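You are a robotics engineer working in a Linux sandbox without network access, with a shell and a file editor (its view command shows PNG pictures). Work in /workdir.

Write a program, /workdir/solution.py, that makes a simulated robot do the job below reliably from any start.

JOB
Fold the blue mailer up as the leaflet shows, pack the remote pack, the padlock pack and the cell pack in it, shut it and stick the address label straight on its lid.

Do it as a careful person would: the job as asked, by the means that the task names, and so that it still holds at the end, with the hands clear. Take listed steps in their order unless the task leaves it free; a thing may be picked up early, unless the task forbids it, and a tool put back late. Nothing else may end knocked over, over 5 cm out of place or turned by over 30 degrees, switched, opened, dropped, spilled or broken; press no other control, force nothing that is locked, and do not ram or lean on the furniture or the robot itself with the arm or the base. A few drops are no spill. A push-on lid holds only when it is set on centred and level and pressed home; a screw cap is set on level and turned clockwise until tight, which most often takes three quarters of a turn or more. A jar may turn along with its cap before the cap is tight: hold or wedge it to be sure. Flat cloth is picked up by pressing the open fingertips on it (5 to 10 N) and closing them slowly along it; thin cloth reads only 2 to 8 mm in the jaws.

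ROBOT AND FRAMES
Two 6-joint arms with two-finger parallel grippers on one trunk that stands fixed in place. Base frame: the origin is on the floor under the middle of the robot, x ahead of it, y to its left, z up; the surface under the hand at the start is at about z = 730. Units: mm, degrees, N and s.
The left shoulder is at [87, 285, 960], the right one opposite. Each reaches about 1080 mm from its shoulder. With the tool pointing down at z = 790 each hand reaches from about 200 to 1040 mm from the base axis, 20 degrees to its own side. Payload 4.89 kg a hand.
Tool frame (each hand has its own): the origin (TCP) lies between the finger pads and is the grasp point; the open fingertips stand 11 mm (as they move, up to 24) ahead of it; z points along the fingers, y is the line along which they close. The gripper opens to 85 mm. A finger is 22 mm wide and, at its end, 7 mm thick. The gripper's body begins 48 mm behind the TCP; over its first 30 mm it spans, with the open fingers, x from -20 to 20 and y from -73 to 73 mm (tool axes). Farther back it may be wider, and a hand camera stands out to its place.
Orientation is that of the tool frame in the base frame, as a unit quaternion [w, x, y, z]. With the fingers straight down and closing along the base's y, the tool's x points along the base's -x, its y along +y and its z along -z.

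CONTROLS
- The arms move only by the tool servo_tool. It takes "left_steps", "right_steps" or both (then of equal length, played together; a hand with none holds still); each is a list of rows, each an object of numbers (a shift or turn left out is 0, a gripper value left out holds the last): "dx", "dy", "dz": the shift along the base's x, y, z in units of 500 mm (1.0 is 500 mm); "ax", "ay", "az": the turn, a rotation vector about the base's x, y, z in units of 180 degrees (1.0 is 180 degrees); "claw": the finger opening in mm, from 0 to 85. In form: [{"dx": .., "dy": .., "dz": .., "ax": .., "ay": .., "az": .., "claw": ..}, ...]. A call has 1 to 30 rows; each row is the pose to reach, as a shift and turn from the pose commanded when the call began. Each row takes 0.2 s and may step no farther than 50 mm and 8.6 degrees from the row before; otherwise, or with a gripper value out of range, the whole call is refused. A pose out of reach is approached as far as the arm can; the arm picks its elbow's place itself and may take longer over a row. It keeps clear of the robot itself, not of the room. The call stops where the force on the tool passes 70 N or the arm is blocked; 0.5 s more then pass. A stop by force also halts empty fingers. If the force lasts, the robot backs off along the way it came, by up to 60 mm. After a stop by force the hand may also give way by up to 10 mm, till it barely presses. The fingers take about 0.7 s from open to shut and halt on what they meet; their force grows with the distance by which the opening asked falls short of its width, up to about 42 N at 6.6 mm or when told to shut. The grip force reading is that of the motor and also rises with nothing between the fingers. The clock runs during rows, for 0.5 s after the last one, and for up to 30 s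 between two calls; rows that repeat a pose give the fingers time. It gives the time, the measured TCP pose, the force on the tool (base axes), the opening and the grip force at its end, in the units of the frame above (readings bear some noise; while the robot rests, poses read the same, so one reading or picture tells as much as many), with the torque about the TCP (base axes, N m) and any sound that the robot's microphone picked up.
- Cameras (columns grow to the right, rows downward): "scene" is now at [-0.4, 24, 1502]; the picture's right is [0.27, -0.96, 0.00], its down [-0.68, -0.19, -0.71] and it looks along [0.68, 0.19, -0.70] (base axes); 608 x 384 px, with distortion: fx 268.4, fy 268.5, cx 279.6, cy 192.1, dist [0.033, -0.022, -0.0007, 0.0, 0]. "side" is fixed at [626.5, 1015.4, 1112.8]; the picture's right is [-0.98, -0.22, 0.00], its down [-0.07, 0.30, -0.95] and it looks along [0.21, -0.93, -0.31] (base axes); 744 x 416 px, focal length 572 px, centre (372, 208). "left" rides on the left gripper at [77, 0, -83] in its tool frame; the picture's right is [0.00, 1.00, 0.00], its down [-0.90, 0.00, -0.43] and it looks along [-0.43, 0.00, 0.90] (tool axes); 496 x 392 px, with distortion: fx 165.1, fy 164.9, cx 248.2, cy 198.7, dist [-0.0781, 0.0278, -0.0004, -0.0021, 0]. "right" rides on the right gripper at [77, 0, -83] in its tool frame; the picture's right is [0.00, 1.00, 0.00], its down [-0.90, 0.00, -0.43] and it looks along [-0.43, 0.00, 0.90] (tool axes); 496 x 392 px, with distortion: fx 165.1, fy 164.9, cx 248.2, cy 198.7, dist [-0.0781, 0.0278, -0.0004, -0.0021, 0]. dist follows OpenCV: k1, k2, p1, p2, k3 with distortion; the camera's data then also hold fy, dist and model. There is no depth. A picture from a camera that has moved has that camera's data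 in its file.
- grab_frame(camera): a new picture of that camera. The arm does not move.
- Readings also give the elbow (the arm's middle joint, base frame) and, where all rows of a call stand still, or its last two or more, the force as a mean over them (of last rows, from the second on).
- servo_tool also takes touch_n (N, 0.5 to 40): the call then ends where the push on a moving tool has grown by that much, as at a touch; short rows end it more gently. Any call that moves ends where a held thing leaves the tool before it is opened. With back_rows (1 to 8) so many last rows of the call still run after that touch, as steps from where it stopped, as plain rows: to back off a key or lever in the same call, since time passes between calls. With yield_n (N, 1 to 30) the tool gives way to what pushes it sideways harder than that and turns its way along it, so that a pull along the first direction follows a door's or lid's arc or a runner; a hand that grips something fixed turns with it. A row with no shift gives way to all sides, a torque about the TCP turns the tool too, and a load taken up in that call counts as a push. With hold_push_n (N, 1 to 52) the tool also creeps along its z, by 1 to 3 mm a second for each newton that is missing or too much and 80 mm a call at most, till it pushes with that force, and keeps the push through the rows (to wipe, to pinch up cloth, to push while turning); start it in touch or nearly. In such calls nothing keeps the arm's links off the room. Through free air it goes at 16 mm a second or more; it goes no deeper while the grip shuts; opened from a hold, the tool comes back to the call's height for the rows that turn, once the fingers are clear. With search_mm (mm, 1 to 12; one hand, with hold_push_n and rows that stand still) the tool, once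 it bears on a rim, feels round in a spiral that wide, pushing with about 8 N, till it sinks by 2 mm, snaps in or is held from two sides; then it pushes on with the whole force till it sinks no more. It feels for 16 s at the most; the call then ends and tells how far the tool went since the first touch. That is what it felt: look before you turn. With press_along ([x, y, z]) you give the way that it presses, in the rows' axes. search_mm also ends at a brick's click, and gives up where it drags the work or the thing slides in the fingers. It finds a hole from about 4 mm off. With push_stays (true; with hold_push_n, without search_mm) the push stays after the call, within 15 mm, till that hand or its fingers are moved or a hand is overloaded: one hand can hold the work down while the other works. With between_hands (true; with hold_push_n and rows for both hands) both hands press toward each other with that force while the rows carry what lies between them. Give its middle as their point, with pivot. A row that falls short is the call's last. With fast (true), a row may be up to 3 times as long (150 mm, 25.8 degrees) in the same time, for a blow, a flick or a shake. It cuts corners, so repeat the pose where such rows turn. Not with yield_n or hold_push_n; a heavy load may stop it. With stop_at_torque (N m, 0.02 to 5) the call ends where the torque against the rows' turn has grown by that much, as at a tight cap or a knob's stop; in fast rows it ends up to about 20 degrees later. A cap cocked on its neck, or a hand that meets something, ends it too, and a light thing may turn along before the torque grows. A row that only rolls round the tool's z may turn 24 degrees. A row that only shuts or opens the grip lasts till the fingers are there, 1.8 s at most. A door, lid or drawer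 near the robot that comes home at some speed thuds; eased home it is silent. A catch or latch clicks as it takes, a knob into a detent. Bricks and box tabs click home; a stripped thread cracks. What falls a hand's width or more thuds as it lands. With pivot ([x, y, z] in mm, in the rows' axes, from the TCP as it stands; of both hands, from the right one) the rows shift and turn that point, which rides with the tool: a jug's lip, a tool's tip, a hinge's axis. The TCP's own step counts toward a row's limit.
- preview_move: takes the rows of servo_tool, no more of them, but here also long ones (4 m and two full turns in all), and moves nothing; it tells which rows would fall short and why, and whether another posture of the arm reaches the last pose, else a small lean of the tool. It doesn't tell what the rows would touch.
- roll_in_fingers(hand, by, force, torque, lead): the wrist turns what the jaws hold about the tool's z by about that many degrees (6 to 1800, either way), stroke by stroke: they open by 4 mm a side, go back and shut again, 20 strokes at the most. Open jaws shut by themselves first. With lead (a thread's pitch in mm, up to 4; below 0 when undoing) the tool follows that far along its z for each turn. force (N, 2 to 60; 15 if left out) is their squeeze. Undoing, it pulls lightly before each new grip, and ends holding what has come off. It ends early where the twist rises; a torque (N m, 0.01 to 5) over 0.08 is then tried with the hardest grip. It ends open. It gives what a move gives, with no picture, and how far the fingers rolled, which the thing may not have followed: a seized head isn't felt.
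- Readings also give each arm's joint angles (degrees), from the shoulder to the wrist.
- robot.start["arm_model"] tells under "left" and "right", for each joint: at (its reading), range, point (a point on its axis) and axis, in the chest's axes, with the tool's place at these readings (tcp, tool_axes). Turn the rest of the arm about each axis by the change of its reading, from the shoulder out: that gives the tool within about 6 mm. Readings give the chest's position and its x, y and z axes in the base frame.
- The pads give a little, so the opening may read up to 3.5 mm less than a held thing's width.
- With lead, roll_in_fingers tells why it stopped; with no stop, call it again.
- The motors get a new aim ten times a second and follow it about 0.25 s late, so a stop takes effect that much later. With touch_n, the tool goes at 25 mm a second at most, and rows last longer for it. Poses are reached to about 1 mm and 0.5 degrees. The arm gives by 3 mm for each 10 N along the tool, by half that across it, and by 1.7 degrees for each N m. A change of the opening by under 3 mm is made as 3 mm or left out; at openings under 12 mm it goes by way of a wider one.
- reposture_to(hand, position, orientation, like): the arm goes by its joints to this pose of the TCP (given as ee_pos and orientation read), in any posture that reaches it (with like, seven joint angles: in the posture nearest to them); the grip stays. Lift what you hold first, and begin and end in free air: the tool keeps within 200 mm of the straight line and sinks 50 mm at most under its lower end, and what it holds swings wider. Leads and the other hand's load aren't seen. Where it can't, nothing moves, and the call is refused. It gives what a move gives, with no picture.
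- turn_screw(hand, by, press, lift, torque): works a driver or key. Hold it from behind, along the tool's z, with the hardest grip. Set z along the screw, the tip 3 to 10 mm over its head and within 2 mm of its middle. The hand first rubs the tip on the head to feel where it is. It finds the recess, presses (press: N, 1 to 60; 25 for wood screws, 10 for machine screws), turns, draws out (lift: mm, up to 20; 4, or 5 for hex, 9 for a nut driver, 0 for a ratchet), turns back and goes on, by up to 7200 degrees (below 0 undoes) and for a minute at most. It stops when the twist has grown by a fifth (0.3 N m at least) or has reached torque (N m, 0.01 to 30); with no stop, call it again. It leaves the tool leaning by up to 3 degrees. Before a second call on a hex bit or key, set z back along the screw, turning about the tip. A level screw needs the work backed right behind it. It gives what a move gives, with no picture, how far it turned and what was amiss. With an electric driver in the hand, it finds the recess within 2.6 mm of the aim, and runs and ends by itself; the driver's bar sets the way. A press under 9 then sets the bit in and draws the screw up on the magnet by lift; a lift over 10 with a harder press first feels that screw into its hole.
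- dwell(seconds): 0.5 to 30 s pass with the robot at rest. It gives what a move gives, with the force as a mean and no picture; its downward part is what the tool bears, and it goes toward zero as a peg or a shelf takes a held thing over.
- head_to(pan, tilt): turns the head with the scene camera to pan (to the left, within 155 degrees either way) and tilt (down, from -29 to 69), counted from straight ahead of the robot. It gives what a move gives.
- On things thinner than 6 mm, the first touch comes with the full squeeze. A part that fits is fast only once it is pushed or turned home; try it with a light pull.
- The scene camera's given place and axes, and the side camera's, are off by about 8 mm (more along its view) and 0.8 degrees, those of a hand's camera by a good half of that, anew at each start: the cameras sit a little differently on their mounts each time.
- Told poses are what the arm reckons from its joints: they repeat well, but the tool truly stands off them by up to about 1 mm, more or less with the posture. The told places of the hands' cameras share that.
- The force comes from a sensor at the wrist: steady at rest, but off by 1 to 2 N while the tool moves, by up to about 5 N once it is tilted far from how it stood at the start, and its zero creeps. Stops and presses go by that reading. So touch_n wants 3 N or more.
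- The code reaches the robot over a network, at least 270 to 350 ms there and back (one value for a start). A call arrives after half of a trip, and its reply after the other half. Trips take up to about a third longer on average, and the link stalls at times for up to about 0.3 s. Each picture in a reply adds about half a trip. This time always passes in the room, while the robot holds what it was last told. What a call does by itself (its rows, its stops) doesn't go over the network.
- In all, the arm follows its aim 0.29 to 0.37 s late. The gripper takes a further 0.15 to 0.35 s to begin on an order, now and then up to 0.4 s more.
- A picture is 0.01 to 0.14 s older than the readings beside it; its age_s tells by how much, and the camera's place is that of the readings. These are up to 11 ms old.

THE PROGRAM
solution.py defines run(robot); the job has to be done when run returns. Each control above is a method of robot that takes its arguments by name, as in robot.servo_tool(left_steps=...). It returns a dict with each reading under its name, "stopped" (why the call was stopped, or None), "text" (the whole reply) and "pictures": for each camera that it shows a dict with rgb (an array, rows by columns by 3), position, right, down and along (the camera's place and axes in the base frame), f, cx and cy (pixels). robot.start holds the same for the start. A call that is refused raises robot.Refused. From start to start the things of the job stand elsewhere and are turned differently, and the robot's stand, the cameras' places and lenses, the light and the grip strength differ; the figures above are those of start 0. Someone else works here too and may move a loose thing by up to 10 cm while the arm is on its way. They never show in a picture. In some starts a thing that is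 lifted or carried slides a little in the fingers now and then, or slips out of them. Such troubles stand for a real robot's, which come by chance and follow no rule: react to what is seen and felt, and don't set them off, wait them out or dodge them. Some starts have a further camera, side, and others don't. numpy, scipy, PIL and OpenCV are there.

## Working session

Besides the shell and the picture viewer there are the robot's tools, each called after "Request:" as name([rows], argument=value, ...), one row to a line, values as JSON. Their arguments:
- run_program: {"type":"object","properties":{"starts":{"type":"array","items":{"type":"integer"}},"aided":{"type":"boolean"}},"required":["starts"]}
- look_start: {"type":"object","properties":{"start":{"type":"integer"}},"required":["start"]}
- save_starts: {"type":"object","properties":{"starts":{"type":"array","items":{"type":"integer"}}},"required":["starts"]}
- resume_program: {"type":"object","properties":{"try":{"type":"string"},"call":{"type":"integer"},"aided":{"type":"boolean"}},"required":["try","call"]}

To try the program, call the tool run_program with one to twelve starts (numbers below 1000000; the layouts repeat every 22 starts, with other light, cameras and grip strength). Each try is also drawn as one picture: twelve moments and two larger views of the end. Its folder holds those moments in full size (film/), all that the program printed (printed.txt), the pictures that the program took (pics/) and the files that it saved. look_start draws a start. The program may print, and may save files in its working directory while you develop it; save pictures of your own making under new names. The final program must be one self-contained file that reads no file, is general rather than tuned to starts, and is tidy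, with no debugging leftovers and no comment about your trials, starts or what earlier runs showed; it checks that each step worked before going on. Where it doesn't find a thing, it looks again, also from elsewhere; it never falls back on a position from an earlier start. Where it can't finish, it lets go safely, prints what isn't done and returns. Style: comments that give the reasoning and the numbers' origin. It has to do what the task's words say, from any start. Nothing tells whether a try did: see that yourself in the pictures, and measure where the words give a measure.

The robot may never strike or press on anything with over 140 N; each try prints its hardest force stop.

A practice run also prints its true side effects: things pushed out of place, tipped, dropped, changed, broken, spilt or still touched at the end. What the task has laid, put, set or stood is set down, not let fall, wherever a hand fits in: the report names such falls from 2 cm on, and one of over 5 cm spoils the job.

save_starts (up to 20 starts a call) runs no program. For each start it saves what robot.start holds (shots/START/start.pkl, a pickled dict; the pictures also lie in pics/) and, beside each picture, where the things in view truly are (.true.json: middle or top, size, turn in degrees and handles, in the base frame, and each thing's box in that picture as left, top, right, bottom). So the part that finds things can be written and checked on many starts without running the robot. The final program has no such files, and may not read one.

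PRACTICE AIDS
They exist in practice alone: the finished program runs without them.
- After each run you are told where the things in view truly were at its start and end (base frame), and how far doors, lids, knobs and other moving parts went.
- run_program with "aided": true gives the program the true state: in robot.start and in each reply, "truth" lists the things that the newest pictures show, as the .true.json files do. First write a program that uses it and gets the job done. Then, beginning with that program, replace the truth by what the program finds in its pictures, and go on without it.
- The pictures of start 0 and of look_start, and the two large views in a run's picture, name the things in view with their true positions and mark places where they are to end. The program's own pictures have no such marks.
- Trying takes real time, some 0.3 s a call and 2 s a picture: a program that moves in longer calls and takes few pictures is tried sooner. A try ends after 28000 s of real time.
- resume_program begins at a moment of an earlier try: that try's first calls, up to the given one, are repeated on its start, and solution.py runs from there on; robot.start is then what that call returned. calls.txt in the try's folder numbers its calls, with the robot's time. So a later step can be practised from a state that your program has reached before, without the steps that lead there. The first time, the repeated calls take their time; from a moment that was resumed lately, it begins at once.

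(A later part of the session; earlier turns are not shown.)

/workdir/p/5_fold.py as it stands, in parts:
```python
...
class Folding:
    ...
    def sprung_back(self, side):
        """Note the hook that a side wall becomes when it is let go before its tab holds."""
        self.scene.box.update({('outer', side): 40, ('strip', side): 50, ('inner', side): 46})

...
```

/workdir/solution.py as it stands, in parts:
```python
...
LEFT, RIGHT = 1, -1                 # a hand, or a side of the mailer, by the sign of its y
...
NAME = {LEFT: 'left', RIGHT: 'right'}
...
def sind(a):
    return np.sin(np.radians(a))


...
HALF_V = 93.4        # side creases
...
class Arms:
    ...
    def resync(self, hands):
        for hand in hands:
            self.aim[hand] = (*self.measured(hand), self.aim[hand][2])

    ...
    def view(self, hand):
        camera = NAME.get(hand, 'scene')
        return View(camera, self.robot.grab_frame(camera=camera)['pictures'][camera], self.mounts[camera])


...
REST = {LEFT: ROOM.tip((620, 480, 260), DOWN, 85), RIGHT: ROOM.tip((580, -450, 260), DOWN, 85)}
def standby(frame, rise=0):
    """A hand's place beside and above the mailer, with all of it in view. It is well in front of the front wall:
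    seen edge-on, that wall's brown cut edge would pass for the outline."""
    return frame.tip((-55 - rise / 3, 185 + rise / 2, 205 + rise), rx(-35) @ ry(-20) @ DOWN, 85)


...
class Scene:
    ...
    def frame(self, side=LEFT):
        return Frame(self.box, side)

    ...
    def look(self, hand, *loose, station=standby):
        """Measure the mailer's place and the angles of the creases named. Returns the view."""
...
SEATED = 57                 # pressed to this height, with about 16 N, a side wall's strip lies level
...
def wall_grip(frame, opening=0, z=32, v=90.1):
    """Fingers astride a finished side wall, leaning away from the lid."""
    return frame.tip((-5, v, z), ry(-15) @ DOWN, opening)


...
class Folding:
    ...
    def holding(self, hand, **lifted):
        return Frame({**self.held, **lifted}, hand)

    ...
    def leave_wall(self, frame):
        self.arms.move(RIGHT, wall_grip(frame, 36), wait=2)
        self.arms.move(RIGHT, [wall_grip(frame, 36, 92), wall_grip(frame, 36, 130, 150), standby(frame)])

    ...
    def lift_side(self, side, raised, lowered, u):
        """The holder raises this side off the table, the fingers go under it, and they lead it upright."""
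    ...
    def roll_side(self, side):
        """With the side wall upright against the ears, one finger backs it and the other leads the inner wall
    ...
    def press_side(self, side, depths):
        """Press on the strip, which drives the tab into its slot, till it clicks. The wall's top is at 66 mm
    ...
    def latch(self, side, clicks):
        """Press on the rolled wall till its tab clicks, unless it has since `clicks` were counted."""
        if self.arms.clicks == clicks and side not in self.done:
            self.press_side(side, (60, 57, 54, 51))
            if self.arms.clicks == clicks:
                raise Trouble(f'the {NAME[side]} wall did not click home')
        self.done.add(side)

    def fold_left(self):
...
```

```bash
cd /workdir && cat p/3_motion.py p/4_scene.py p/8_run.py && cat w/dev.py && cat w/t19.py
```

```text
# ---------------------------------------------------------------- moving

def tip_ahead(opening):
    """How far the fingertips' ends stand ahead of the TCP: they swing on a 57.5 mm link, from 11 mm when
    open to 24 mm when shut."""
    return np.sqrt(57.5 ** 2 - (opening / 2 - 5.5) ** 2) - 33


class Frame:
    """A thing's frame. Moves are written for a left side; with side=RIGHT they come out mirrored."""

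    def __init__(self, state, side=LEFT):
        self.R, self.p = placed(state)
        self.flip = np.eye(3) if side == LEFT else MIRROR

    def tip(self, place, R, opening, at=(0, 0, 0)):
        """The pose (TCP, orientation, opening) that puts the point `at` at this place; `at` counts in
        tool axes from the middle between the fingertips' ends."""
        R = self.R @ self.flip @ R @ self.flip
        at = self.flip @ vec(*at) + vec(0, 0, tip_ahead(opening))
        return self.p + self.R @ self.flip @ vec(*place) - R @ at, R, opening

    def local(self, points):
        return (points - self.p) @ self.R @ self.flip

    def state(self, u, v, yaw=0):
        """The state of a thing that lies at this place in the frame."""
        x, y, _ = self.p + self.R @ self.flip @ vec(u, v, 0)
        return dict(x=x, y=y, yaw=bearing(self.R[:, 0]) + yaw)


ROOM = Frame(dict(x=0, y=0, yaw=0))     # base axes, with heights counted from the table


def apart(a, b):
    """How far two states differ, in mm at 100 mm from their middle."""
    return np.hypot(a['x'] - b['x'], a['y'] - b['y']) + 100 * abs(np.radians(wrap(a['yaw'] - b['yaw'])))


def sliding(a, b, n=6, share=1.0):
    """n states along a straight slide from a on, for this share of the way to b."""
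    return [{**a, **{k: a[k] + (b[k] - a[k]) * f for k in ('x', 'y', 'yaw')}} for f in np.linspace(0, share, n)]


def span(first, last, pitch):
    """Even steps from first to last, both included, at most `pitch` apart."""
    return np.linspace(first, last, int(np.ceil(abs(last - first) / pitch)) + 1)


def hand_points(pose):
    """Points on the outside of a hand: fingers, their links, the body and the camera."""
    p, R, opening = pose
    half, ends = opening / 2, tip_ahead(opening)
    edge = ((11, half + 7, ends), (11, half + 7, ends - 18), (14, half + 31, ends - 37), (14, 63 + half / 4, -65),
            (30, 30, -80), (35, 35, -180))
    edge = np.vstack([np.linspace(a, b, 4) for a, b in zip(edge, edge[1:])])
    camera = list(product((55, 80, 103), (-21, 0, 21), (-75, -100)))
    return np.vstack([edge * (k, j, 1) for k, j in product((1, -1), (1, 0, -1))] + [camera]) @ R.T + p


def lean_and_turn(R):
    """An orientation as a lean from straight down and a turn about the fingers. Going evenly in these
    keeps the hand from sagging between two poses and its last joint from winding up."""
    axis = np.cross((0, 0, -1), R[:, 2])
    lean = axis / max(np.linalg.norm(axis), 1e-9) * np.arctan2(np.linalg.norm(axis), -R[2, 2])
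    rest = Rotation.from_rotvec(-lean).as_matrix() @ R @ DOWN
    return np.r_[lean[:2], np.arctan2(rest[1, 0], rest[0, 0])]


def orientation(e):
    return Rotation.from_rotvec((e[0], e[1], 0)).as_matrix() @ rz(np.degrees(e[2])) @ DOWN


def angle_between(Ra, Rb):
    return np.degrees(np.arccos(np.clip((np.trace(Ra @ Rb.T) - 1) / 2, -1, 1)))


def between(a, b, n):
    """n poses that lead from pose a to pose b."""
    ea, eb = lean_and_turn(a[1]), lean_and_turn(b[1])
    return [(a[0] + (b[0] - a[0]) * f, orientation(ea + (eb - ea) * f), b[2]) for f in np.arange(1, n + 1) / n]


def rows_needed(a, b, step, turn):
    way = [a] + between(a, b, 8)
    angle = 8 * max(angle_between(p[1], q[1]) for p, q in zip(way, way[1:]))
    return int(max(1, np.ceil(np.linalg.norm(b[0] - a[0]) / step), np.ceil(angle / turn)))


def as_row(pose, origin):
    shift = (pose[0] - origin[0]) / 500
    turn = Rotation.from_matrix(pose[1] @ origin[1].T).as_rotvec() / np.pi
    return dict(zip(('dx', 'dy', 'dz', 'ax', 'ay', 'az', 'claw'), map(float, (*shift, *turn, pose[2]))))


class Arms:
    """The two hands, moved through absolute poses."""

    def __init__(self, robot):
        self.robot, self.reply, self.clicks = robot, robot.start, 0
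        self.aim = {hand: (*self.measured(hand), float(np.clip(self.width(hand), 0, 85))) for hand in NAME}
        self.mounts = {'left': np.zeros(6), 'right': np.zeros(6), 'scene': np.zeros(6)}

    def measured(self, hand):
        w, x, y, z = self.reply[NAME[hand] + '_orientation']
        return vec(*self.reply[NAME[hand] + '_ee_pos']), Rotation.from_quat([x, y, z, w]).as_matrix()

    def width(self, hand):
        return self.reply[NAME[hand] + '_grip_width']

    def force(self, hand):
        return vec(*self.reply[NAME[hand] + '_contact_force'])

    def tip(self, hand):
        p, R = self.measured(hand)
        return p + R[:, 2] * tip_ahead(np.clip(self.width(hand), 0, 85))

    def note(self, reply):
        self.reply = reply
        self.clicks += 'click' in reply['text']

    def resync(self, hands):
        for hand in hands:
            self.aim[hand] = (*self.measured(hand), self.aim[hand][2])

    def move(self, hand, way, other=None, step=45, turn=8, wait=0, loaded=False, **options):
        """Lead a hand through a pose or a list of poses, and the other hand with it if given. A row lasts
        0.2 s and goes at most `step` mm and `turn` degrees; the last pose is held for `wait` more rows.
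        Returns whether an asked-for touch ended the move."""
        ways = {h: [w] if isinstance(w, tuple) else list(w) for h, w in ((hand, way), (-hand, other)) if w}
        rows = {h: [self.aim[h]] for h in ways}
        for k in range(max(map(len, ways.values()))):
            goal = {h: w[min(k, len(w) - 1)] for h, w in ways.items()}
            n = max(rows_needed(rows[h][-1], goal[h], step, turn) for h in ways)
            for h in ways:
                rows[h] += between(rows[h][-1], goal[h], n)
        rows = {h: r[1:] + r[-1:] * wait for h, r in rows.items()}
        while rows[hand]:
            steps = {NAME[h] + '_steps': [as_row(pose, self.aim[h]) for pose in r[:30]] for h, r in rows.items()}
            self.note(self.robot.servo_tool(**steps, **options))
            done, stopped = len(rows[hand][:30]), self.reply['stopped']
            if stopped:
                done = min(done, int((re.findall(r'row (\d+)', stopped) or [done])[0]))
            for h in rows:
                self.aim[h] = rows[h][done - 1]
            if 'out of reach' in self.reply['text']:
                self.resync(NAME if stopped else rows)
                raise Trouble('a pose was out of reach')
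            if 'hold_push_n' in options:
                self.resync(rows)
            if not stopped:
                rows = {h: r[done:] for h, r in rows.items()}
                continue
            self.resync(NAME)       # a stop puts both hands' aims where they stand
            if 'left the tool' not in stopped:
                if 'touch_n' in options:
                    return True
                raise Trouble(stopped)
            if loaded:
                raise Trouble(f'something slipped out of the {NAME[hand]} hand')
            # Board that bends away between the jaws also counts as having left them; the steps judge that
            # by the opening and by eye. So go on, from where the hands are.
            rows = {h: between(self.aim[h], r[done - 1], 2) + r[done:] for h, r in rows.items()}
        return False

    def reaches(self, hand, poses):
        """Whether the hand could go through these poses, turning to the first the way that `move` would."""
        rows = [as_row(pose, self.aim[hand]) for pose in between(self.aim[hand], poses[0], 3) + poses[1:]]
        return 'fall short' not in self.robot.preview_move(**{NAME[hand] + '_steps': rows})['text']

    def lift_off(self, hand, pose):
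        """End a press. The arm gave under it, so only in free air does it show where the robot aims the hand."""
        self.move(hand, pose, wait=2)
        self.resync([hand])

    def grip(self, hand, opening, wait=2):
        """Change only the opening."""
        self.move(hand, (*self.aim[hand][:2], opening), wait=wait)

    def dwell(self, seconds):
        self.note(self.robot.dwell(seconds=seconds))

    def view(self, hand):
        camera = NAME.get(hand, 'scene')
        return View(camera, self.robot.grab_frame(camera=camera)['pictures'][camera], self.mounts[camera])


# ---------------------------------------------------------------- the scene

REST = {LEFT: ROOM.tip((620, 480, 260), DOWN, 85), RIGHT: ROOM.tip((580, -450, 260), DOWN, 85)}


def standby(frame, rise=0):
    """A hand's place beside and above the mailer, with all of it in view. It is well in front of the front wall:
    seen edge-on, that wall's brown cut edge would pass for the outline."""
    return frame.tip((-55 - rise / 3, 185 + rise / 2, 205 + rise), rx(-35) @ ry(-20) @ DOWN, 85)


def in_front(frame, rise=0):
    """A closer view of the shut mailer, square to its front and its lid."""
    return frame.tip((-10, 10, 145 + rise), ry(-12) @ DOWN, 85)


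class Scene:
    """What is known of the table and the things on it, and the looks that keep it up to date."""

    def __init__(self, arms):
        self.arms = arms
        self.table = self.box = self.home = None    # home: where the mailer is worked on
        self.packs = {}                             # the states of those that lie on the table

    def frame(self, side=LEFT):
        return Frame(self.box, side)

    def view_from(self, hand, pose):
        self.arms.move(hand, pose)
        return self.arms.view(hand)

    def survey(self):
        """Find the blank, the table's edge, the packs and all else that lies about."""
        arms = self.arms
        arms.move(RIGHT, REST[RIGHT])
        self.find_blank()
        # Seen with the hand turned three ways, the blank tells how each camera sits on its mount.
        blank = Frame({**self.box, 'yaw': 0})
        left = [self.view_from(LEFT, blank.tip((*(45 * heading(turn) + (30, 0)), height), rz(turn) @ DOWN, 85))
                for turn, height in ((-70, 230), (0, 160), (70, 230))]
        far_left = self.view_from(LEFT, ROOM.tip((780, 450, 260), ry(-15) @ DOWN, 85))
        arms.move(LEFT, REST[LEFT])
        right = [self.view_from(RIGHT, ROOM.tip(place, rx(12) @ rz(turn) @ DOWN, 85))
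                 for place, turn in (((760, 40, 220), 70), ((780, 20, 200), 0), ((760, 40, 220), -70))]
        views, free = left + right, dict(x=20, y=20, yaw=10)
        shades = [blueness(view) for view in views]
        self.box, _ = fit(MAILER, self.box, views, shades, free, reaches=(12, 8))
        self.box, share = fit(MAILER, self.box, views, shades, free, [arms.mounts['left'], arms.mounts['right']],
                              reaches=(8, 5, 4, 3, 2, 2))
        if share < .7:
            raise Trouble('the pictures of the blank disagree')
        views += [far_left] + self.views_of_packs()
        self.table = Table(views, self.box)
        for name in PACKS:
            self.find_pack(name, views)
        self.table.map(views, [(MAILER, self.box)] + [(PACKS[name][0], state) for name, state in self.packs.items()])

    def find_blank(self):
        arms = self.arms
        pictures = arms.robot.start['pictures']
        views = [View(camera, pictures[camera], arms.mounts[camera]) for camera in ('scene', 'left')]
        for x, y in ((760, 230), (760, 230), (760, 0), (760, 430)):      # what both hands reach, then beside it
            views = views or [self.view_from(LEFT, ROOM.tip((x - 60, y, 300), DOWN, 85))]
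            state, contrast = search(MAILER, dict(x=x, y=y, yaw=0), views, [blueness(view) for view in views], 200,
                                     range(-48, 49, 6))
            if contrast > .45 and (self.box is None or len(views) == 1):
                self.box = state
                return
            views = None
        raise Trouble('the blue mailer was not found')

    def views_of_packs(self, shift=0):
        """The right hand's views of the far and the near part of the table beside the mailer."""
        return [self.view_from(RIGHT, ROOM.tip((x, y + shift, 230), lean @ DOWN, 85))
                for x, y, lean in ((890, -40, ry(-15) @ rx(10)), (720, -220, np.eye(3)))]

    def find_pack(self, name, views=None):
        """Search the whole table for a pack, in these views or new ones, then from elsewhere."""
        for shift in (0, -80, 40):
            state, sure = self.table.find(*PACKS[name], views or self.views_of_packs(shift))
            if sure > .5:
                self.packs[name] = state
                return
            views = None
        raise Trouble(f'the {name} was not found')

    def let_go(self):
        """Open each hand a little, draw it back along its fingers and lead it out sideways to its rest."""
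        arms = self.arms
        for hand in NAME:
            p, R = arms.measured(hand)
            opening = max(arms.aim[hand][2], min(arms.width(hand) + 20, 85))
            way = [(p - 70 * R[:, 2], R, opening)] if p[2] < TABLE + 200 else []
            if self.box and way:
                frame = self.frame(hand)
                _, v, w = frame.local(way[0][0])
                way.append((way[0][0] + frame.R @ (0, hand * max(200 - v, 0), max(170 - w, 0)), R, opening))
            arms.resync([hand])
            for pose in [(p, R, opening)] + way + [REST[hand]]:
                with suppress(Trouble, arms.robot.Refused):     # each later leg is still worth trying
                    arms.move(hand, pose, step=25, wait=2)

    def look(self, hand, *loose, station=standby):
        """Measure the mailer's place and the angles of the creases named. Returns the view."""
        rise = 0
        for _ in range(5):
            view = self.view_from(hand, station(self.frame(hand), rise))
            shade = blueness(view)
            # Someone may have moved it, and a wrong place still fits in part: so always search as well.
            found, _ = search(MAILER, self.box, [view], [shade], 130 + rise, range(-36, 37, 6))
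            guesses = [self.box] + ([found] if apart(found, self.box) > 6 else [])
            state, share = max((self.measure(guess, view, shade, loose) for guess in guesses), key=lambda t: t[1])
            if share < .4:
                rise = min(rise + 40, 120)
                continue
            moved, self.box = apart(state, self.box), state
            if moved < 40:      # else the hand goes to its new station and looks again
                return view
        raise Trouble('the mailer does not look as it should')

    @staticmethod
    def measure(known, view, shade, loose):
        """The known state with the place and the loose creases as this view shows them, and how well that fits."""
        # The raised lid is a long lever: held rigid, two degrees in its creases would pull the place 5 mm off.
        spread = {**dict(x=10, y=10, yaw=5), **{k: 2 for k in ('back', 'lid') if k in known}, **dict.fromkeys(loose, 6)}
        state = known
        for reaches in ((8, 5, 3), (4, 3, 2, 2)):
            for crease in loose:
                angles = state[crease] + np.arange(-136, 137, 4)
                angles = angles[(angles > (-40 if crease == 'lid' else -5)) & (angles < 96)]
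                state = gauge(state, view, shade, crease, angles)
            state, share = fit(MAILER, state, [view], [shade], spread, reaches=reaches)
        return {**known, **{k: state[k] for k in ('x', 'y', 'yaw', *loose)}}, share


# ---------------------------------------------------------------- the job

def plan(scene, folding, packing, labelling):
    return [('find the things', scene.survey),
            ('clear the work place', packing.make_room),
            ('raise the back and front walls', folding.raise_ends),
            ('fold the right side', folding.fold_right),
            ('fold the left side', folding.fold_left),
            *[(f'pack the {name}', lambda name=name: packing.stow(name)) for name in PACKS],
            ('fold the tuck and the wings', folding.fold_flaps),
            ('shut the lid', folding.shut_lid),
            ('lay the label on the lid', labelling.lay),
            ('press the label down', labelling.press)]


def run(robot):
    scene = Scene(Arms(robot))
    folding = Folding(scene)
    steps = plan(scene, folding, Packing(scene, folding), Labelling(scene))
    for k, (what, step) in enumerate(steps):
        # Each step begins by looking at how things stand, so after a mishap it can simply be begun again.
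        # The tries leave room for each of the three packs to slip twice.
        for _ in range(8):
            try:
                step()
                break
            except (Trouble, robot.Refused) as trouble:
                print(f'Could not {what}: {trouble}.')
                scene.let_go()
        else:
            print('Not done:', '; '.join(what for what, _ in steps[k:]))
            return
    scene.let_go()
    print('The mailer is folded, packed, shut and labelled.')


# ======== DEV ONLY
import sys as _sys, os as _os, pickle as _pk, traceback as _tb
FINE=()
_SH={'left':'L','right':'R','front':'f','back':'b','ear':'E','wall':'','outer':'O','inner':'I','top':'T','lid':'lid','wing':'W','flap':''}
def _log(s): open('log.txt','a').write(s.replace('-0,','0,').replace('-0)','0)')+'\n')
def _V(v): return '('+','.join(f'{x:.0f}' for x in v)+')'
def _key(n):
    w=n.split()[2:]; s={'left':LEFT,'right':RIGHT}.get(w[0])
    if s is None: return w[0]
    w=' '.join(w[1:]); return ({'outer wall':'outer','inner wall':'inner','wall top':'strip','lid wing':'wing'}.get(w,w),s)
def _ks(k): return k if isinstance(k,str) else 'LR'[k[1]<0]+''.join(x[0] for x in k[0].split())
class _Spy:
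    def __init__(s,robot):
        s.r=robot; s.start=robot.start; s.Refused=robot.Refused; s.n=0; s.T={}; s.A={}; s.upd(robot.start); s.old={}; s.job=None; s.last=robot.start
    def upd(s,r):
        if 'truth' in r: s.fresh={_key(t['name']) for t in r['truth'] if 'now' in t and t['name'].startswith('blue')}
        for t in r.get('truth',[]):
            if 'now' in t:
                if t['name'].startswith('blue'): s.A[_key(t['name'])]=t['now']
            else: s.T[t['name']]=t
    def box(s):
        m=s.T.get('blue mailer')
        return m and dict(x=m['centre'][0],y=m['centre'][1],yaw=wrap(m['yaw']+90))
    def where(s):
        f=_sys._getframe(2); out=[]
        while f:
            if type(f.f_locals.get('self')).__name__ in('Scene','Folding','Packing','Labelling'): out.append(f'{f.f_code.co_name}{f.f_lineno-f.f_code.co_firstlineno}')
            f=f.f_back
        return out[0] if out else ''
    def __getattr__(s,name):
        def call(**kw):
            r=getattr(s.r,name)(**kw); s.n+=1; s.upd(r)
            if name=='grab_frame': s.pic=s.n
            if name in('grab_frame','preview_move'): return r
            s.last=r; b=s.job and (s.job[0].box); F=Frame(dict(x=b['x'],y=b['y'],yaw=b['yaw'])) if b else ROOM; o=f'#{s.n} {s.where()}'
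            for h in NAME:
                w,x,y,z=r[NAME[h]+'_orientation']; W=r[NAME[h]+'_grip_width']; f=vec(*r[NAME[h]+'_contact_force'])
                tip=vec(*r[NAME[h]+'_ee_pos'])+Rotation.from_quat([x,y,z,w]).as_matrix()[:,2]*tip_ahead(np.clip(W,0,85))
                if NAME[h]+'_steps' in kw: o+=f" {'LR'[h<0]}{_V(F.local(tip))}w{W:.0f}"
                if np.linalg.norm(f)>4.5: o+=f" F{'LR'[h<0]}{_V(f@F.R)}"
            if r.get('stopped'): o+=' STOP:'+re.sub(r'stopped |; the commanded.*|\(\w+ hand\)','',r['stopped'])[:70]
            for l in r['text'].split('\n'):
                if any(k in l for k in('sound','heard','short','click','reach')): o+=' |'+l[:150]
            now={_ks(k):v for k,v in s.A.items()}; m=s.T.get('blue mailer')
            if m:
                now['M']=np.r_[F.local(vec(*m['centre'])),wrap(m['yaw']+90-bearing(F.R[:,0])),m['tilt']]
                for n,k in(('remote pack','rem'),('padlock pack','pad'),('cell pack','cell'),('address label','lab')):
                    t=s.T.get(n)
                    if t: now[k]=np.r_[t['centre'],t['yaw'],t['tilt']]
                if np.max(np.abs(v-s.old.get(k,0*v)))>=(.3 if k in FINE else 2):
                    s.old[k]=v
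                    if k in('rem','pad','cell','lab'): v=np.r_[F.local(v[:3]),wrap(v[3]+90-bearing(F.R[:,0]),180),v[4]]
                    o+=f' {k}={v:.{int(k in FINE)}f}' if np.isscalar(v) else f' {k}{_V(v)}'
            if hasattr(type(s.r),'report'): o+=s.r.report()
            _log(o); return r
        return call
_measure=Scene.measure
def _spy_measure(state,view,shade,loose):
    got,share=_measure(state,view,shade,loose); b=SPY.box()
    if getattr(SPY,'seen',0)!=SPY.pic: _pk.dump((state,view.camera,view.mount.copy(),loose,b and {**b,**SPY.A}),open(f'look{SPY.pic:03d}.pk','wb'))
    o=f'  look#{SPY.pic}{"b"*(getattr(SPY,"seen",0)==SPY.pic)} {share:.2f}'; SPY.seen=SPY.pic
    if b:
        o+=f" err({got['x']-b['x']:.1f},{got['y']-b['y']:.1f},{got['yaw']-b['yaw']:.1f})"+''.join(f' {_ks(k)}={got[k]:.0f}/{SPY.A.get(k,-999):.0f}'+'?'*(k not in SPY.fresh) for k in loose)
        if CHEAT and (share<.4 or apart(got,b)>6): got={**got,**b}; share=.9; o+=' CHEAT'
    else: o+=f" ({got['x']:.1f},{got['y']:.1f},{got['yaw']:.1f})"+''.join(f' {_ks(k)}={got[k]:.0f}' for k in loose)
    _log(o); return got,share
Scene.measure=staticmethod(_spy_measure)
_locate=Table.locate
def _spy_locate(self,block,colour,views,state,radius):
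    got,sure=_locate(self,block,colour,views,state,radius)
    if _sys._getframe(1).f_code.co_name!='find' or type(_sys._getframe(1).f_locals['self']).__name__!='Table':
        n='address label' if block is LABEL else next(k for k,v in PACKS.items() if v[0] is block); t=SPY.T.get(n); o=f'  see#{SPY.pic} {n[:3]} {sure:.2f}'
        if t:
            b=dict(x=t['centre'][0],y=t['centre'][1],yaw=wrap(t['yaw']+90,180)); e=(got['x']-b['x'],got['y']-b['y'],wrap(got['yaw']-b['yaw'],180)); o+=' err(%.1f,%.1f,%.1f)'%e
            _pk.dump((n,state,views[0].camera,views[0].mount.copy(),radius,b),open(f'see{SPY.pic:03d}.pk','wb'))
            if CHEAT and (sure<.5 or np.abs(e).max()>5): got={**got,**b}; sure=1; o+=' CHEAT'
        _log(o)
    return got,sure
Table.locate=_spy_locate
_plan=plan
def plan(*job):
    if RESUME:
        D,SPY.n,SPY.T,SPY.A=_pk.load(open(RESUME[0],'rb'))
        job[0].arms.mounts.update(D.pop()); aim=D.pop(); job[0].arms.aim=aim
        for o,d in zip(job,D):
            if 'table' in d and d['table']: t=Table.__new__(Table); t.__dict__.update(d['table']); t.frame=Frame(t.frame); d['table']=t
            o.__dict__.update(d)
    SPY.job=job; out=[]
    if globals().get('CUSTOM'):
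        SPY.n=globals().get('CALL',SPY.n); SPY.upd(SPY.start); job[0].arms.resync(NAME)
        def custom():
            try: CUSTOM(*job)
            except Exception as e: _log('EXC '+repr(e)+' @ '+' < '.join(f'{f.name}:{f.lineno}' for f in _tb.extract_tb(e.__traceback__)[:0:-1][:4]))
            job[0].let_go=lambda:None
        return [('custom',custom)]
    for k,(what,step) in enumerate(_plan(*job)):
        def logged(k=k,what=what,step=step):
            D=[{a:b for a,b in o.__dict__.items() if a not in('scene','arms','folding')} for o in job]
            if D[0]['table']: t=D[0]['table']; D[0]['table']={**t.__dict__,'frame':dict(x=t.frame.p[0],y=t.frame.p[1],yaw=t.yaw)}
            try: _os.path.exists(f'state{k}.pk') or _pk.dump((D+[job[0].arms.aim,job[0].arms.mounts],SPY.n,SPY.T,SPY.A),open(f'state{k}.pk','wb'))
            except Exception as e: _log(f'no state: {e}')
            _log(f"== {k} {what} after call {SPY.n} t={SPY.last['time_s']:.0f}")
            try: step()
            except Exception as e: _log('EXC '+repr(e)+' @ '+' < '.join(f'{f.name}:{f.lineno}' for f in _tb.extract_tb(e.__traceback__)[:0:-1][:4])); raise
        if (not RESUME or k>=RESUME[1]) and k<=UPTO: out.append((what,logged))
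    return out
_run=run
def run(robot):
    global SPY
    SPY=_Spy(robot); _run(SPY); _log(f"== end call {SPY.n} t={SPY.last['time_s']:.0f}")
exec(open('/workdir/w/rp.py').read())
run='064_start148'; sc=replay(run); sc.arms.reaches=lambda *a:True; pk=Packing(sc,None); pk.choose_home(); print(fs(sc.home),sc.table.edge,sc.arms.mounts); P=pics(run)
sc.box={**sc.home,'front':89.5,'back':89.5,'lid':0,('outer',RIGHT):90,('strip',RIGHT):88,('inner',RIGHT):92,('front ear',RIGHT):90,('back ear',RIGHT):90,('back ear',LEFT):-16,('outer',LEFT):0}
I=[]
for n,loose in((317,[('outer',LEFT)]),(322,[]),(330,[])):
    if n==330: sc.box.update({('back ear',LEFT):90,('front ear',LEFT):90})
    v=View('left',pic(P[n]),sc.arms.mounts['left']); sh=blueness(v); found,_=search(MAILER,sc.box,[v],[sh],130,range(-36,37,6))
    G=[sc.box]+([found] if apart(found,sc.box)>6 else []); R=[sc.measure(g,v,sh,loose) for g in G]; print(n,[(fs({k:s[k] for k in('x','y','yaw')}),round(q,2)) for s,q in R]); sc.box=max(R,key=lambda t:t[1])[0]
    if n==317: held=dict(sc.box)
    I.append(boxcrop(v,sc.box))
sheet(I,3); save_state(sc,'/workdir/w/s148.pk',({'held':held,'done':{RIGHT}},{},{}))
```

```bash
cd /workdir && sed -n 320,400p runs/064_start148/calls.txt | cut -c1-170; cat runs/064_start148/printed.txt; diff <(sed -n '/-- folding/,/-- packing/p' w/final_v4.py) p/5_fold.py | head -150
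```

```text
320 534.1 s servo_tool
321 535.3 s servo_tool
322 535.8 s grab_frame
323 538.5 s servo_tool
324 542.7 s servo_tool
325 544.8 s servo_tool
326 546.8 s servo_tool
327 550.9 s servo_tool
328 553.1 s servo_tool
329 555.0 s servo_tool
330 555.3 s grab_frame
331 558.4 s servo_tool
332 559.5 s servo_tool
333 561.0 s servo_tool
334 565.2 s servo_tool
335 567.7 s servo_tool
336 569.9 s servo_tool
337 571.2 s servo_tool
338 574.9 s servo_tool
339 576.6 s servo_tool
340 578.2 s servo_tool
341 580.3 s servo_tool
342 581.9 s servo_tool
343 583.4 s servo_tool
344 586.2 s dwell
345 588.2 s servo_tool
346 589.5 s servo_tool
347 591.4 s servo_tool
348 593.1 s servo_tool
349 594.5 s servo_tool
350 595.8 s servo_tool
351 597.2 s servo_tool
352 598.3 s servo_tool
353 600.5 s servo_tool
354 602.4 s servo_tool
355 604.7 s servo_tool
356 607.3 s servo_tool
357 609.2 s servo_tool
358 611.1 s servo_tool
359 613.5 s servo_tool
360 618.8 s servo_tool
361 621.0 s servo_tool
362 621.4 s grab_frame
363 626.3 s servo_tool
364 628.0 s servo_tool
365 630.9 s servo_tool
366 632.6 s servo_tool
367 634.0 s servo_tool
368 635.3 s servo_tool
369 636.7 s servo_tool
370 637.9 s servo_tool
371 640.1 s servo_tool
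372 642.0 s servo_tool
373 644.4 s servo_tool
374 647.1 s servo_tool
375 649.2 s servo_tool
376 651.2 s servo_tool
377 653.5 s servo_tool
378 658.8 s servo_tool
379 660.9 s servo_tool
380 661.3 s grab_frame
381 666.0 s servo_tool
382 667.8 s servo_tool
383 670.7 s servo_tool
384 672.5 s servo_tool
385 673.8 s servo_tool
386 675.1 s servo_tool
387 676.5 s servo_tool
388 677.6 s servo_tool
389 679.5 s servo_tool
390 681.5 s servo_tool
391 683.8 s servo_tool
392 686.3 s servo_tool
393 688.4 s servo_tool
394 690.4 s servo_tool
395 692.7 s servo_tool
396 698.0 s servo_tool
397 700.3 s servo_tool
398 700.6 s grab_frame
399 705.4 s servo_tool
400 707.1 s servo_tool
Could not clear the work place: the cell pack is not in the right hand.
Could not clear the work place: the fingers came down on something beside the cell pack.
Could not fold the left side: the left wall did not click home.
Could not fold the left side: the left wall did not click home.
Could not fold the left side: the left wall did not click home.
Could not fold the left side: the left wall did not click home.
Could not fold the left side: the left wall did not click home.
Could not fold the left side: the left wall did not click home.
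Could not fold the left side: the left wall did not click home.
Could not fold the left side: the left wall did not click home.
Not done: fold the left side; pack the remote pack; pack the padlock pack; pack the cell pack; fold the tuck and the wings; shut the lid; lay the label on the lid; press the label down
0a1,2
> 
> 
9a12
> OFF_LID = -18               # u of an upright hand: its wrist is 90 mm thick, and the lid's top may lean in to u = 37
23c26
< def beside(frame, place, lean, opening=0, y=0, u=0):
---
> def beside(frame, place, lean, opening=0, y=0):
25c28
<     return frame.tip((u, *place), rx(-lean) @ DOWN, opening, (0, y, 0))
---
>     return frame.tip((OFF_LID, *place), rx(-lean) @ DOWN, opening, (0, y, 0))
28c31
< def under_side(frame, angle, r=112, u=0):
---
> def under_side(frame, angle, r=112):
30c33,52
<     return beside(frame, (HALF_V, 1) + r * heading(angle) + BOARD / 2 * heading(angle - 90), 50, y=-7, u=u)
---
>     return beside(frame, (HALF_V, 1) + r * heading(angle) + BOARD / 2 * heading(angle - 90), 50, y=-7)
> 
> 
> def round_hook(frame, angle, r=45, lean=50, opening=85):
>     """The open jaws round a half-rolled side wall, the lower finger under it, r from its crease."""
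>     place = (HALF_V, BOARD / 2) + r * heading(angle) + BOARD / 2 * heading(angle - 90)
>     return beside(frame, place, lean, opening, opening / 2)
> 
> 
> def on_inner(bend):
>     """(v, w) where a finger bears on the inner wall; the strip's crease takes the first of the bend."""
>     return (vec(HALF_V, 64.5) + STRIP * heading(90 + min(.85 * bend, 95)) + 45 * heading(90 + bend)
>             + BOARD / 2 * heading(bend))
> 
> 
> def astride(frame, bend, z):
>     """One finger on the inner wall and the other behind the outer wall, at height z."""
>     d = on_inner(bend) - (HALF_V + BOARD / 2, z)
>     width = np.linalg.norm(d)
>     return beside(frame, on_inner(bend), 180 - bearing(d) % 360, width, -width / 2)
260c282
<     def lift_side(self, side, raised, lowered, u):
---
>     def lift_side(self, side, raised, lowered):
265c287
<             return beside(frame, (v, z), 50, y=-7, u=u)
---
>             return beside(frame, (v, z), 50, y=-7)
268,269c290,291
<         arms.move(side, under_side(frame, 14, u=u), lowered, step=15, wait=1)
<         arms.move(side, [under_side(frame, a, u=u * (90 - a) / 70) for a in span(20, 90, 5)], step=12, wait=1)
---
>         arms.move(side, under_side(frame, 14), lowered, step=15, wait=1)
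>         arms.move(side, [under_side(frame, a) for a in span(20, 90, 5)], step=12, wait=1)
272,273c294
<         """With the side wall upright against the ears, one finger backs it and the other leads the inner wall
<         over and down, till a squeeze at the foot brings its tab to the slot."""
---
>         """With the side wall upright against the ears, one finger backs it and the other leads the inner wall over."""
275,285c296,297
< 
<         def inner(bend):        # where a finger bears on the inner wall; the strip's crease takes the first of the bend
<             return (vec(HALF_V, 64.5) + STRIP * heading(90 + min(.85 * bend, 95)) + 45 * heading(90 + bend)
<                     + BOARD / 2 * heading(bend))
< 
<         def astride(bend, z):
<             d = inner(bend) - (HALF_V + BOARD / 2, z)
<             width = np.linalg.norm(d)
<             return beside(frame, inner(bend), 180 - bearing(d) % 360, width, -width / 2)
<         arms.move(side, [beside(frame, inner(0), 52, w, -w / 2 - 7) for w in (10, 20, 30, 40, 50, 60, 68)], wait=1)
<         arms.move(side, [beside(frame, inner(bend), 52, 68, -34 - 7 * (bend < 40)) for bend in range(10, 51, 10)],
---
>         arms.move(side, [beside(frame, on_inner(0), 52, w, -w / 2 - 7) for w in (10, 20, 30, 40, 50, 60, 68)], wait=1)
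>         arms.move(side, [beside(frame, on_inner(bend), 52, 68, -34 - 7 * (bend < 40)) for bend in range(10, 51, 10)],
287c299,323
<         arms.move(side, astride(60, 42), wait=1)
---
>         arms.move(side, astride(frame, 60, 42), wait=1)
>         self.finish_roll(side, 70)
> 
>     def raise_and_roll(self, side):
>         """Lead a side wall upright from where it has sprung back to, and roll it. After a roll that missed the slot
>         it has the shape of a hook, which the wide open jaws get round."""
>         arms, frame = self.arms, self.scene.frame(side)
>         if not self.scene.box.get(('strip', side)):
>             arms.move(side, [under_side(frame, 35, 165), under_side(frame, 22, 150), under_side(frame, 22)])
>             arms.move(side, [under_side(frame, a) for a in span(30, 90, 5)], step=12, wait=1)
>             self.roll_side(side)
>         else:
>             arms.move(side, [round_hook(frame, 45, 150), round_hook(frame, 24, 110), round_hook(frame, 24)], step=25)
>             arms.move(side, [round_hook(frame, a) for a in span(30, 90, 5)] + [round_hook(frame, 90, 42, 25)]
>                       + [round_hook(frame, 90, 42, 25, opening) for opening in (77, 69, 61)], step=12, turn=5, wait=1)
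>             self.finish_roll(side, 100)
> 
>     def sprung_back(self, side):
>         """Note the hook that a side wall becomes when it is let go before its tab holds."""
>         self.scene.box.update({('outer', side): 40, ('strip', side): 50, ('inner', side): 46})
> 
>     def finish_roll(self, side, first):
>         """Lead the inner wall down from this bend on, till a squeeze at the foot brings its tab to the slot."""
>         arms, frame = self.arms, self.scene.frame(side)
>         self.sprung_back(side)
289c325
<         arms.move(side, [astride(bend, z) for bend, z in way], step=6, turn=5, wait=1)
---
>         arms.move(side, [astride(frame, bend, z) for bend, z in way if bend >= first], step=6, turn=5, wait=1)
324c360
<                            [carried(50, 12), carried(60, 0), carried(75, 0), carried(90, 0)], -15)
---
>                            [carried(50, 12), carried(60, 0), carried(75, 0), carried(90, 0)])
334,337c370
<             frame = scene.frame(RIGHT)
<             arms.move(RIGHT, [under_side(frame, 35, 165), under_side(frame, 22, 150), under_side(frame, 22)])
<             arms.move(RIGHT, [under_side(frame, a) for a in span(30, 90, 5)], step=12, wait=1)
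<             self.roll_side(RIGHT)
---
>             self.raise_and_roll(RIGHT)
353a387
>                 self.sprung_back(side)
372c406
<             self.lift_side(LEFT, [rolled(0), rolled(5), rolled(10)], [rolled(5), rolled(0)], 0)
---
>             self.lift_side(LEFT, [rolled(0), rolled(5), rolled(10)], [rolled(5), rolled(0)])
373a408,410
>         elif scene.box[outer] < 75:
>             scene.look(LEFT)
>             self.raise_and_roll(LEFT)
507,509d543
< 
< 
< # ---------------------------------------------------------------- packing
```

```bash
cd /workdir && cat > w/x.py <<'E'
def CUSTOM(scene,folding,packing,labelling):
    arms=scene.arms; self=folding; self.held={**self.held,**scene.home}
    arms.aim={LEFT:standby(scene.frame()),RIGHT:wall_grip(self.holding(RIGHT))}; arms.resync([LEFT])
    arms.view(LEFT); clicks=arms.clicks
    def rolled(angle): return wall_grip(self.holding(RIGHT, z=HALF_V * sind(angle), roll=angle))
    self.lift_side(LEFT, [rolled(0), rolled(5), rolled(10)], [rolled(5), rolled(0)])
    _m=arms.move
    def mv(*a,**k):
        r=_m(*a,**k); arms.view(LEFT); return r
    arms.move=mv
    self.roll_side(LEFT)
    self.latch(LEFT, clicks)
    self.press_side(LEFT, (SEATED + 2,))
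    self.leave_wall(self.holding(RIGHT))
    scene.look(LEFT, ('outer',LEFT))
CALL=330
E
w/build && awk 'length>120' solution.py | head; w/build dev "RESUME=('/workdir/w/s148.pk',9)
$(cat w/x.py)"; tail -5 solution.py; ls runs | tail -5
```

```text
    self.latch(LEFT, clicks)
    self.press_side(LEFT, (SEATED + 2,))
    self.leave_wall(self.holding(RIGHT))
    scene.look(LEFT, ('outer',LEFT))
CALL=330
064_start150
064_start151
064_start152
065_start148
066_start148
```

Request:
resume_program(try="064_start148", call=330, aided=true)

```text
start 148: the program ran to its end; ended at 617 s after 47 calls; force stops 0; side effects: none; picture: runs/067_start148/film.png
truly, at the start (base frame, mm): blue mailer middle [787.0, 301.0, 731.0], turned -68.0 degrees; remote pack middle [729.0, 35.0, 739.0], turned -31.0 degrees; blue mailer inside top [790.0, 302.0, 733.0], turned -68.0 degrees; padlock pack middle [820.0, 8.0, 738.0], turned -107.0 degrees; cell pack middle [986.0, 86.0, 738.0], turned 153.0 degrees; address label middle [938.0, 551.0, 806.0], turned -79.0 degrees; blue mailer left front ear middle [669.0, 375.0, 731.0], turned to -0.0 degrees (shut 90.0, open 0.0); blue mailer left inner wall middle [714.0, 481.0, 731.0], turned to -0.0 degrees (shut 90.0, open 0.0); blue mailer left wall top middle [727.0, 449.0, 731.0], turned to -0.0 degrees (shut 90.0, open 0.0); blue mailer left outer wall middle [740.0, 417.0, 731.0], turned to -0.0 degrees (shut 90.0, open 0.0); blue mailer front wall middle [710.0, 270.0, 731.0], turned to 0.0 degrees (shut 90.0, open 0.0); green lead middle [777.0, -70.0, 734.0]; black lead middle [777.0, -175.0, 734.0]; blue mailer left back ear middle [820.0, 436.0, 731.0], turned to 0.0 degrees (shut 90.0,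 open 0.0)
truly, at the end (base frame, mm): blue mailer middle [720.0, 215.0, 731.0], turned -90.0 degrees; remote pack middle [678.0, -144.0, 739.0], turned -90.0 degrees; blue mailer inside top [724.0, 215.0, 733.0], turned -90.0 degrees; padlock pack middle [670.0, -211.0, 738.0], turned -90.0 degrees; cell pack middle [668.0, -274.0, 738.0], turned 90.0 degrees; address label middle [938.0, 551.0, 806.0], turned -79.0 degrees; blue mailer right lid wing middle [768.0, 110.0, 844.0], turned to 1.3 degrees (shut 90.0, open 0.0); blue mailer left lid wing middle [768.0, 320.0, 844.0], turned to -0.8 degrees (shut 90.0, open 0.0); blue mailer right wall top middle [720.0, 125.0, 795.0], turned to 87.2 degrees (shut 90.0, open 0.0); blue mailer left wall top middle [720.0, 305.0, 794.0], turned to 92.1 degrees (shut 90.0, open 0.0); blue mailer right front ear middle [691.0, 125.0, 762.0], turned to 89.4 degrees (shut 90.0, open 0.0); blue mailer left front ear middle [690.0, 305.0, 762.0], turned to 89.4 degrees (shut 90.0, open 0.0); blue mailer right outer wall middle [720.0, 122.0, 763.0], turned to 89.6 degrees (shut 90.0, open 0.0); blue mailer left outer wall middle [720.0, 309.0, 763.0], turned to 89.6 degrees (shut 90.0, open 0.0); blue mailer right inner wall middle [720.0, 129.0, 764.0], turned to 92.1 degrees (shut 90.0, open 0.0); blue mailer tuck flap middle [763.0, 215.0, 922.0], turned to -0.8 degrees (shut 90.0, open 0.0)
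truly, parts that move: blue mailer left front ear turns from 90 (shut) to 0 (open) degrees: -0 at the start, -0 to 170.6 on the way, 89.4 at the end; blue mailer left inner wall turns from 90 (shut) to 0 (open) degrees: -0 at the start, -0 to 109.6 on the way, 87.2 at the end; blue mailer left wall top turns from 90 (shut) to 0 (open) degrees: -0 at the start, -0 to 99.4 on the way, 92.1 at the end; blue mailer left outer wall turns from 90 (shut) to 0 (open) degrees: -0 at the start, -0 to 90.4 on the way, 89.6 at the end; blue mailer front wall turns from 90 (shut) to 0 (open) degrees: 0 at the start, 0 to 94 on the way, 89.3 at the end; blue mailer left back ear turns from 90 (shut) to 0 (open) degrees: 0 at the start, -11.8 to 172 on the way, 89.4 at the end; blue mailer back wall turns from 90 (shut) to 0 (open) degrees: -0 at the start, -0 to 148.3 on the way, 89.5 at the end; blue mailer right back ear turns from 90 (shut) to 0 (open) degrees: 0 at the start, -27.8 to 172 on the way, 89.4 at the end
The mailer is folded, packed, shut and labelled.
```

```bash
cd /workdir && cat runs/067_start148/log.txt | cut -c1-200
```

```text
#332 lift_side6 L(-17,250,21)w0 R(-4,-95,31)w10 Rs=88 Ri=92 Ro=90 Rfe=89 Rbe=89 front=89 back=89 lid=5 M(-4,-2,18,-1,10) rem(-48,-359,9,-1,0) pad(-57,-426,8,-1,0) cell(-60,-489,8,-1,0) lab(218,333,76,
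#333 lift_side7 L(-18,208,21)w0
#334 lift_side8 L(-18,208,21)w0 R(-4,-90,31)w10 Li=6 Ls=6 Lo=12 M(-4,-1,3,-1,1)
#335 lift_side9 L(-18,100,107)w0 FL(1,5,0) Lo=83
#336 roll_side3 L(-17,121,84)w68 Lo=85 Lfe=90
#338 roll_side4 L(-17,78,73)w68 FL(1,6,1) Li=13 Ls=36 Lo=90 Lbe=91
#340 roll_side6 L(-17,73,68)w68 FL(1,5,2) Ls=46
#342 finish_roll5 L(-18,74,34)w42 Li=33 Ls=99
#344 finish_roll6 L(-17,79,9)w34 Li=57
#346 finish_roll8 L(-17,82,9)w28 Li=65 Ls=96
#348 finish_roll8 L(-17,85,10)w21 Li=87 Ls=81
#350 finish_roll8 L(-17,90,10)w11 Li=108 Ls=70
#352 finish_roll8 L(-17,90,10)w9
#354 finish_roll9
#355 finish_roll10 L(-17,90,9)w30 Li=103 Ls=76
#357 finish_roll11 L(-17,90,85)w30
#359 press_side4 L(-18,88,72)w0
#361 press_side6 L(-17,88,66)w0 FL(-4,0,14) |heard: click Li=88 Ls=91
#363 press_side9 L(-18,89,90)w0
#365 press_side4 L(-18,89,72)w0
#367 press_side6 L(-17,88,66)w0 FL(-4,0,16)
#369 press_side9 L(-17,88,89)w0
#371 leave_wall1 R(-4,-90,31)w36 M(-3,-1,1,-1,0)
#373 leave_wall2 R(-55,-185,205)w85
#375 view_from1 L(-54,186,206)w85
  look#377 0.84 err(3.5,-0.6,-0.3) Lo=91/90
  look#377b 0.85 err(3.4,-0.7,-0.3) Lo=91/90
== end call 377 t=616
```

```bash
cd /workdir && cat > w/x.py <<'E'
def CUSTOM(scene,folding,packing,labelling):
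    arms=scene.arms; self=folding
    arms.aim={LEFT:REST[LEFT],RIGHT:REST[RIGHT]}; arms.resync(NAME)
    self.sprung_back(LEFT)
    _m=arms.move
    def mv(*a,**k):
        r=_m(*a,**k); arms.view(LEFT); return r
    arms.move=mv
    self.fold_left()
CALL=360
E
w/build dev "RESUME=('/workdir/w/s148.pk',9)
$(cat w/x.py)"; tail -2 solution.py
```

```text
    self.fold_left()
CALL=360
```

Request:
resume_program(try="064_start148", call=360, aided=true)

```text
start 148: the program ran to its end; ended at 687 s after 51 calls; force stops 0; side effects: none; picture: runs/068_start148/film.png
truly, at the start (base frame, mm): blue mailer middle [787.0, 301.0, 731.0], turned -68.0 degrees; remote pack middle [729.0, 35.0, 739.0], turned -31.0 degrees; blue mailer inside top [790.0, 302.0, 733.0], turned -68.0 degrees; padlock pack middle [820.0, 8.0, 738.0], turned -107.0 degrees; cell pack middle [986.0, 86.0, 738.0], turned 153.0 degrees; address label middle [938.0, 551.0, 806.0], turned -79.0 degrees; blue mailer left front ear middle [669.0, 375.0, 731.0], turned to -0.0 degrees (shut 90.0, open 0.0); blue mailer left inner wall middle [714.0, 481.0, 731.0], turned to -0.0 degrees (shut 90.0, open 0.0); blue mailer left wall top middle [727.0, 449.0, 731.0], turned to -0.0 degrees (shut 90.0, open 0.0); blue mailer left outer wall middle [740.0, 417.0, 731.0], turned to -0.0 degrees (shut 90.0, open 0.0); blue mailer front wall middle [710.0, 270.0, 731.0], turned to 0.0 degrees (shut 90.0, open 0.0); green lead middle [777.0, -70.0, 734.0]; black lead middle [777.0, -175.0, 734.0]; blue mailer left back ear middle [820.0, 436.0, 731.0], turned to 0.0 degrees (shut 90.0, open 0.0)
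truly, at the end (base frame, mm): blue mailer middle [723.0, 215.0, 731.0], turned -92.0 degrees; remote pack middle [678.0, -144.0, 739.0], turned -90.0 degrees; blue mailer inside top [727.0, 215.0, 733.0], turned -92.0 degrees; padlock pack middle [670.0, -211.0, 738.0], turned -90.0 degrees; cell pack middle [668.0, -274.0, 738.0], turned 90.0 degrees; address label middle [938.0, 551.0, 806.0], turned -79.0 degrees; blue mailer right lid wing middle [763.0, 108.0, 844.0], turned to 1.3 degrees (shut 90.0, open 0.0); blue mailer left lid wing middle [772.0, 318.0, 844.0], turned to 0.1 degrees (shut 90.0, open 0.0); blue mailer right wall top middle [720.0, 125.0, 795.0], turned to 85.7 degrees (shut 90.0, open 0.0); blue mailer left wall top middle [727.0, 305.0, 794.0], turned to 90.8 degrees (shut 90.0, open 0.0); blue mailer left front ear middle [698.0, 306.0, 762.0], turned to 89.4 degrees (shut 90.0, open 0.0); blue mailer tuck flap middle [756.0, 214.0, 921.0], turned to -1.0 degrees (shut 90.0, open 0.0); blue mailer right outer wall middle [719.0, 122.0, 763.0], turned to 89.6 degrees (shut 90.0, open 0.0); blue mailer left outer wall middle [727.0, 309.0, 763.0], turned to 89.5 degrees (shut 90.0, open 0.0); blue mailer right inner wall middle [720.0, 129.0, 764.0], turned to 93.6 degrees (shut 90.0, open 0.0); blue mailer left inner wall middle [727.0, 302.0, 764.0], turned to 88.5 degrees (shut 90.0, open 0.0)
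truly, parts that move: blue mailer left front ear turns from 90 (shut) to 0 (open) degrees: -0 at the start, -0 to 90.1 on the way, 89.4 at the end; blue mailer left inner wall turns from 90 (shut) to 0 (open) degrees: -0 at the start, -0 to 110.1 on the way, 88.5 at the end; blue mailer left wall top turns from 90 (shut) to 0 (open) degrees: -0 at the start, -0 to 90.8 on the way, 90.8 at the end; blue mailer left outer wall turns from 90 (shut) to 0 (open) degrees: -0 at the start, -0 to 90.4 on the way, 89.5 at the end; blue mailer front wall turns from 90 (shut) to 0 (open) degrees: 0 at the start, 0 to 89.3 on the way, 89.3 at the end; blue mailer left back ear turns from 90 (shut) to 0 (open) degrees: 0 at the start, 0 to 91.3 on the way, 89.4 at the end; blue mailer right wall top turns from 90 (shut) to 0 (open) degrees: 88.4 at the start, 85.7 to 88.5 on the way, 85.7 at the end; blue mailer right inner wall turns from 90 (shut) to 0 (open) degrees: 92.1 at the start, 91.9 to 94.2 on the way, 93.6 at the end
The mailer is folded, packed, shut and labelled.
```

```bash
cd /workdir && cat runs/068_start148/log.txt | cut -c1-200
```

```text
#361 view_from1 L(-55,185,206)w85 Li=46 Ls=50 Lfe=89 Lo=50 Lbe=90 lid=10 front=89 back=88 M(-3,-1,1,-1,0) rem(-48,-359,9,-1,0) pad(-57,-426,8,-1,0) cell(-60,-489,8,-1,0) lab(218,333,76,10,0)
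  look#363 0.84 err(3.3,-0.5,-0.2) Lo=50/50
  look#363b 0.83 err(3.2,-0.8,-0.2) Lo=50/50
#364 take_wall2 R(-5,-90,33)w36 Rs=86 Ri=93 Ro=90 Rfe=89
#366 take_wall3 R(-5,-90,32)w10
#368 view_from1 L(-55,185,205)w85
  look#370 0.80 err(3.8,0.2,-0.3)
  look#370b 0.80 err(3.8,0.2,-0.3)
#371 raise_and_roll9 L(-18,108,51)w85 Ls=53 Lo=54
#373 raise_and_roll10 L(-18,68,57)w61 Ls=50 Lo=86
#375 finish_roll5 L(-18,75,33)w40 Li=63 Ls=74 Lo=89 Rbe=90
#377 finish_roll6 L(-18,78,9)w35 Li=72 Ls=84
#379 finish_roll8 L(-18,83,10)w26 Li=78
#381 finish_roll8 L(-18,86,9)w18 STOP:in row 3 : the held thing left the tool Li=108 Ls=70
#382 finish_roll8 L(-18,86,9)w18
#384 finish_roll8 L(-18,89,9)w11
#386 finish_roll8 L(-18,90,9)w9
#388 finish_roll9
#389 finish_roll10 L(-18,90,9)w30
#391 finish_roll11 L(-18,90,85)w30 Ls=72
#393 press_side4 L(-18,88,72)w0
#395 press_side6 L(-18,88,66)w0 FL(-3,0,14) |heard: click Li=91 Ls=88
#397 press_side9 L(-18,88,90)w0
#399 press_side4 L(-18,88,72)w0
#401 press_side6 L(-18,87,66)w0 FL(-4,0,15) Li=89 Ls=91
#403 press_side9 L(-18,88,90)w0
#405 leave_wall1 R(-5,-90,32)w36 M(-3,0,3,-1,1)
#407 leave_wall2 R(-55,-184,205)w85
#409 view_from1 L(-55,186,206)w85 M(-1,1,1,-2,0)
  look#411 0.84 err(4.0,-0.5,-0.7) Lo=90/90
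  look#411b 0.83 err(4.0,-0.4,-0.7) Lo=90/90
== end call 411 t=685
```

```bash
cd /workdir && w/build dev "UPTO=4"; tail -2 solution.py
```

```text
CHEAT=0;UPTO=99;RESUME=None
UPTO=4
```

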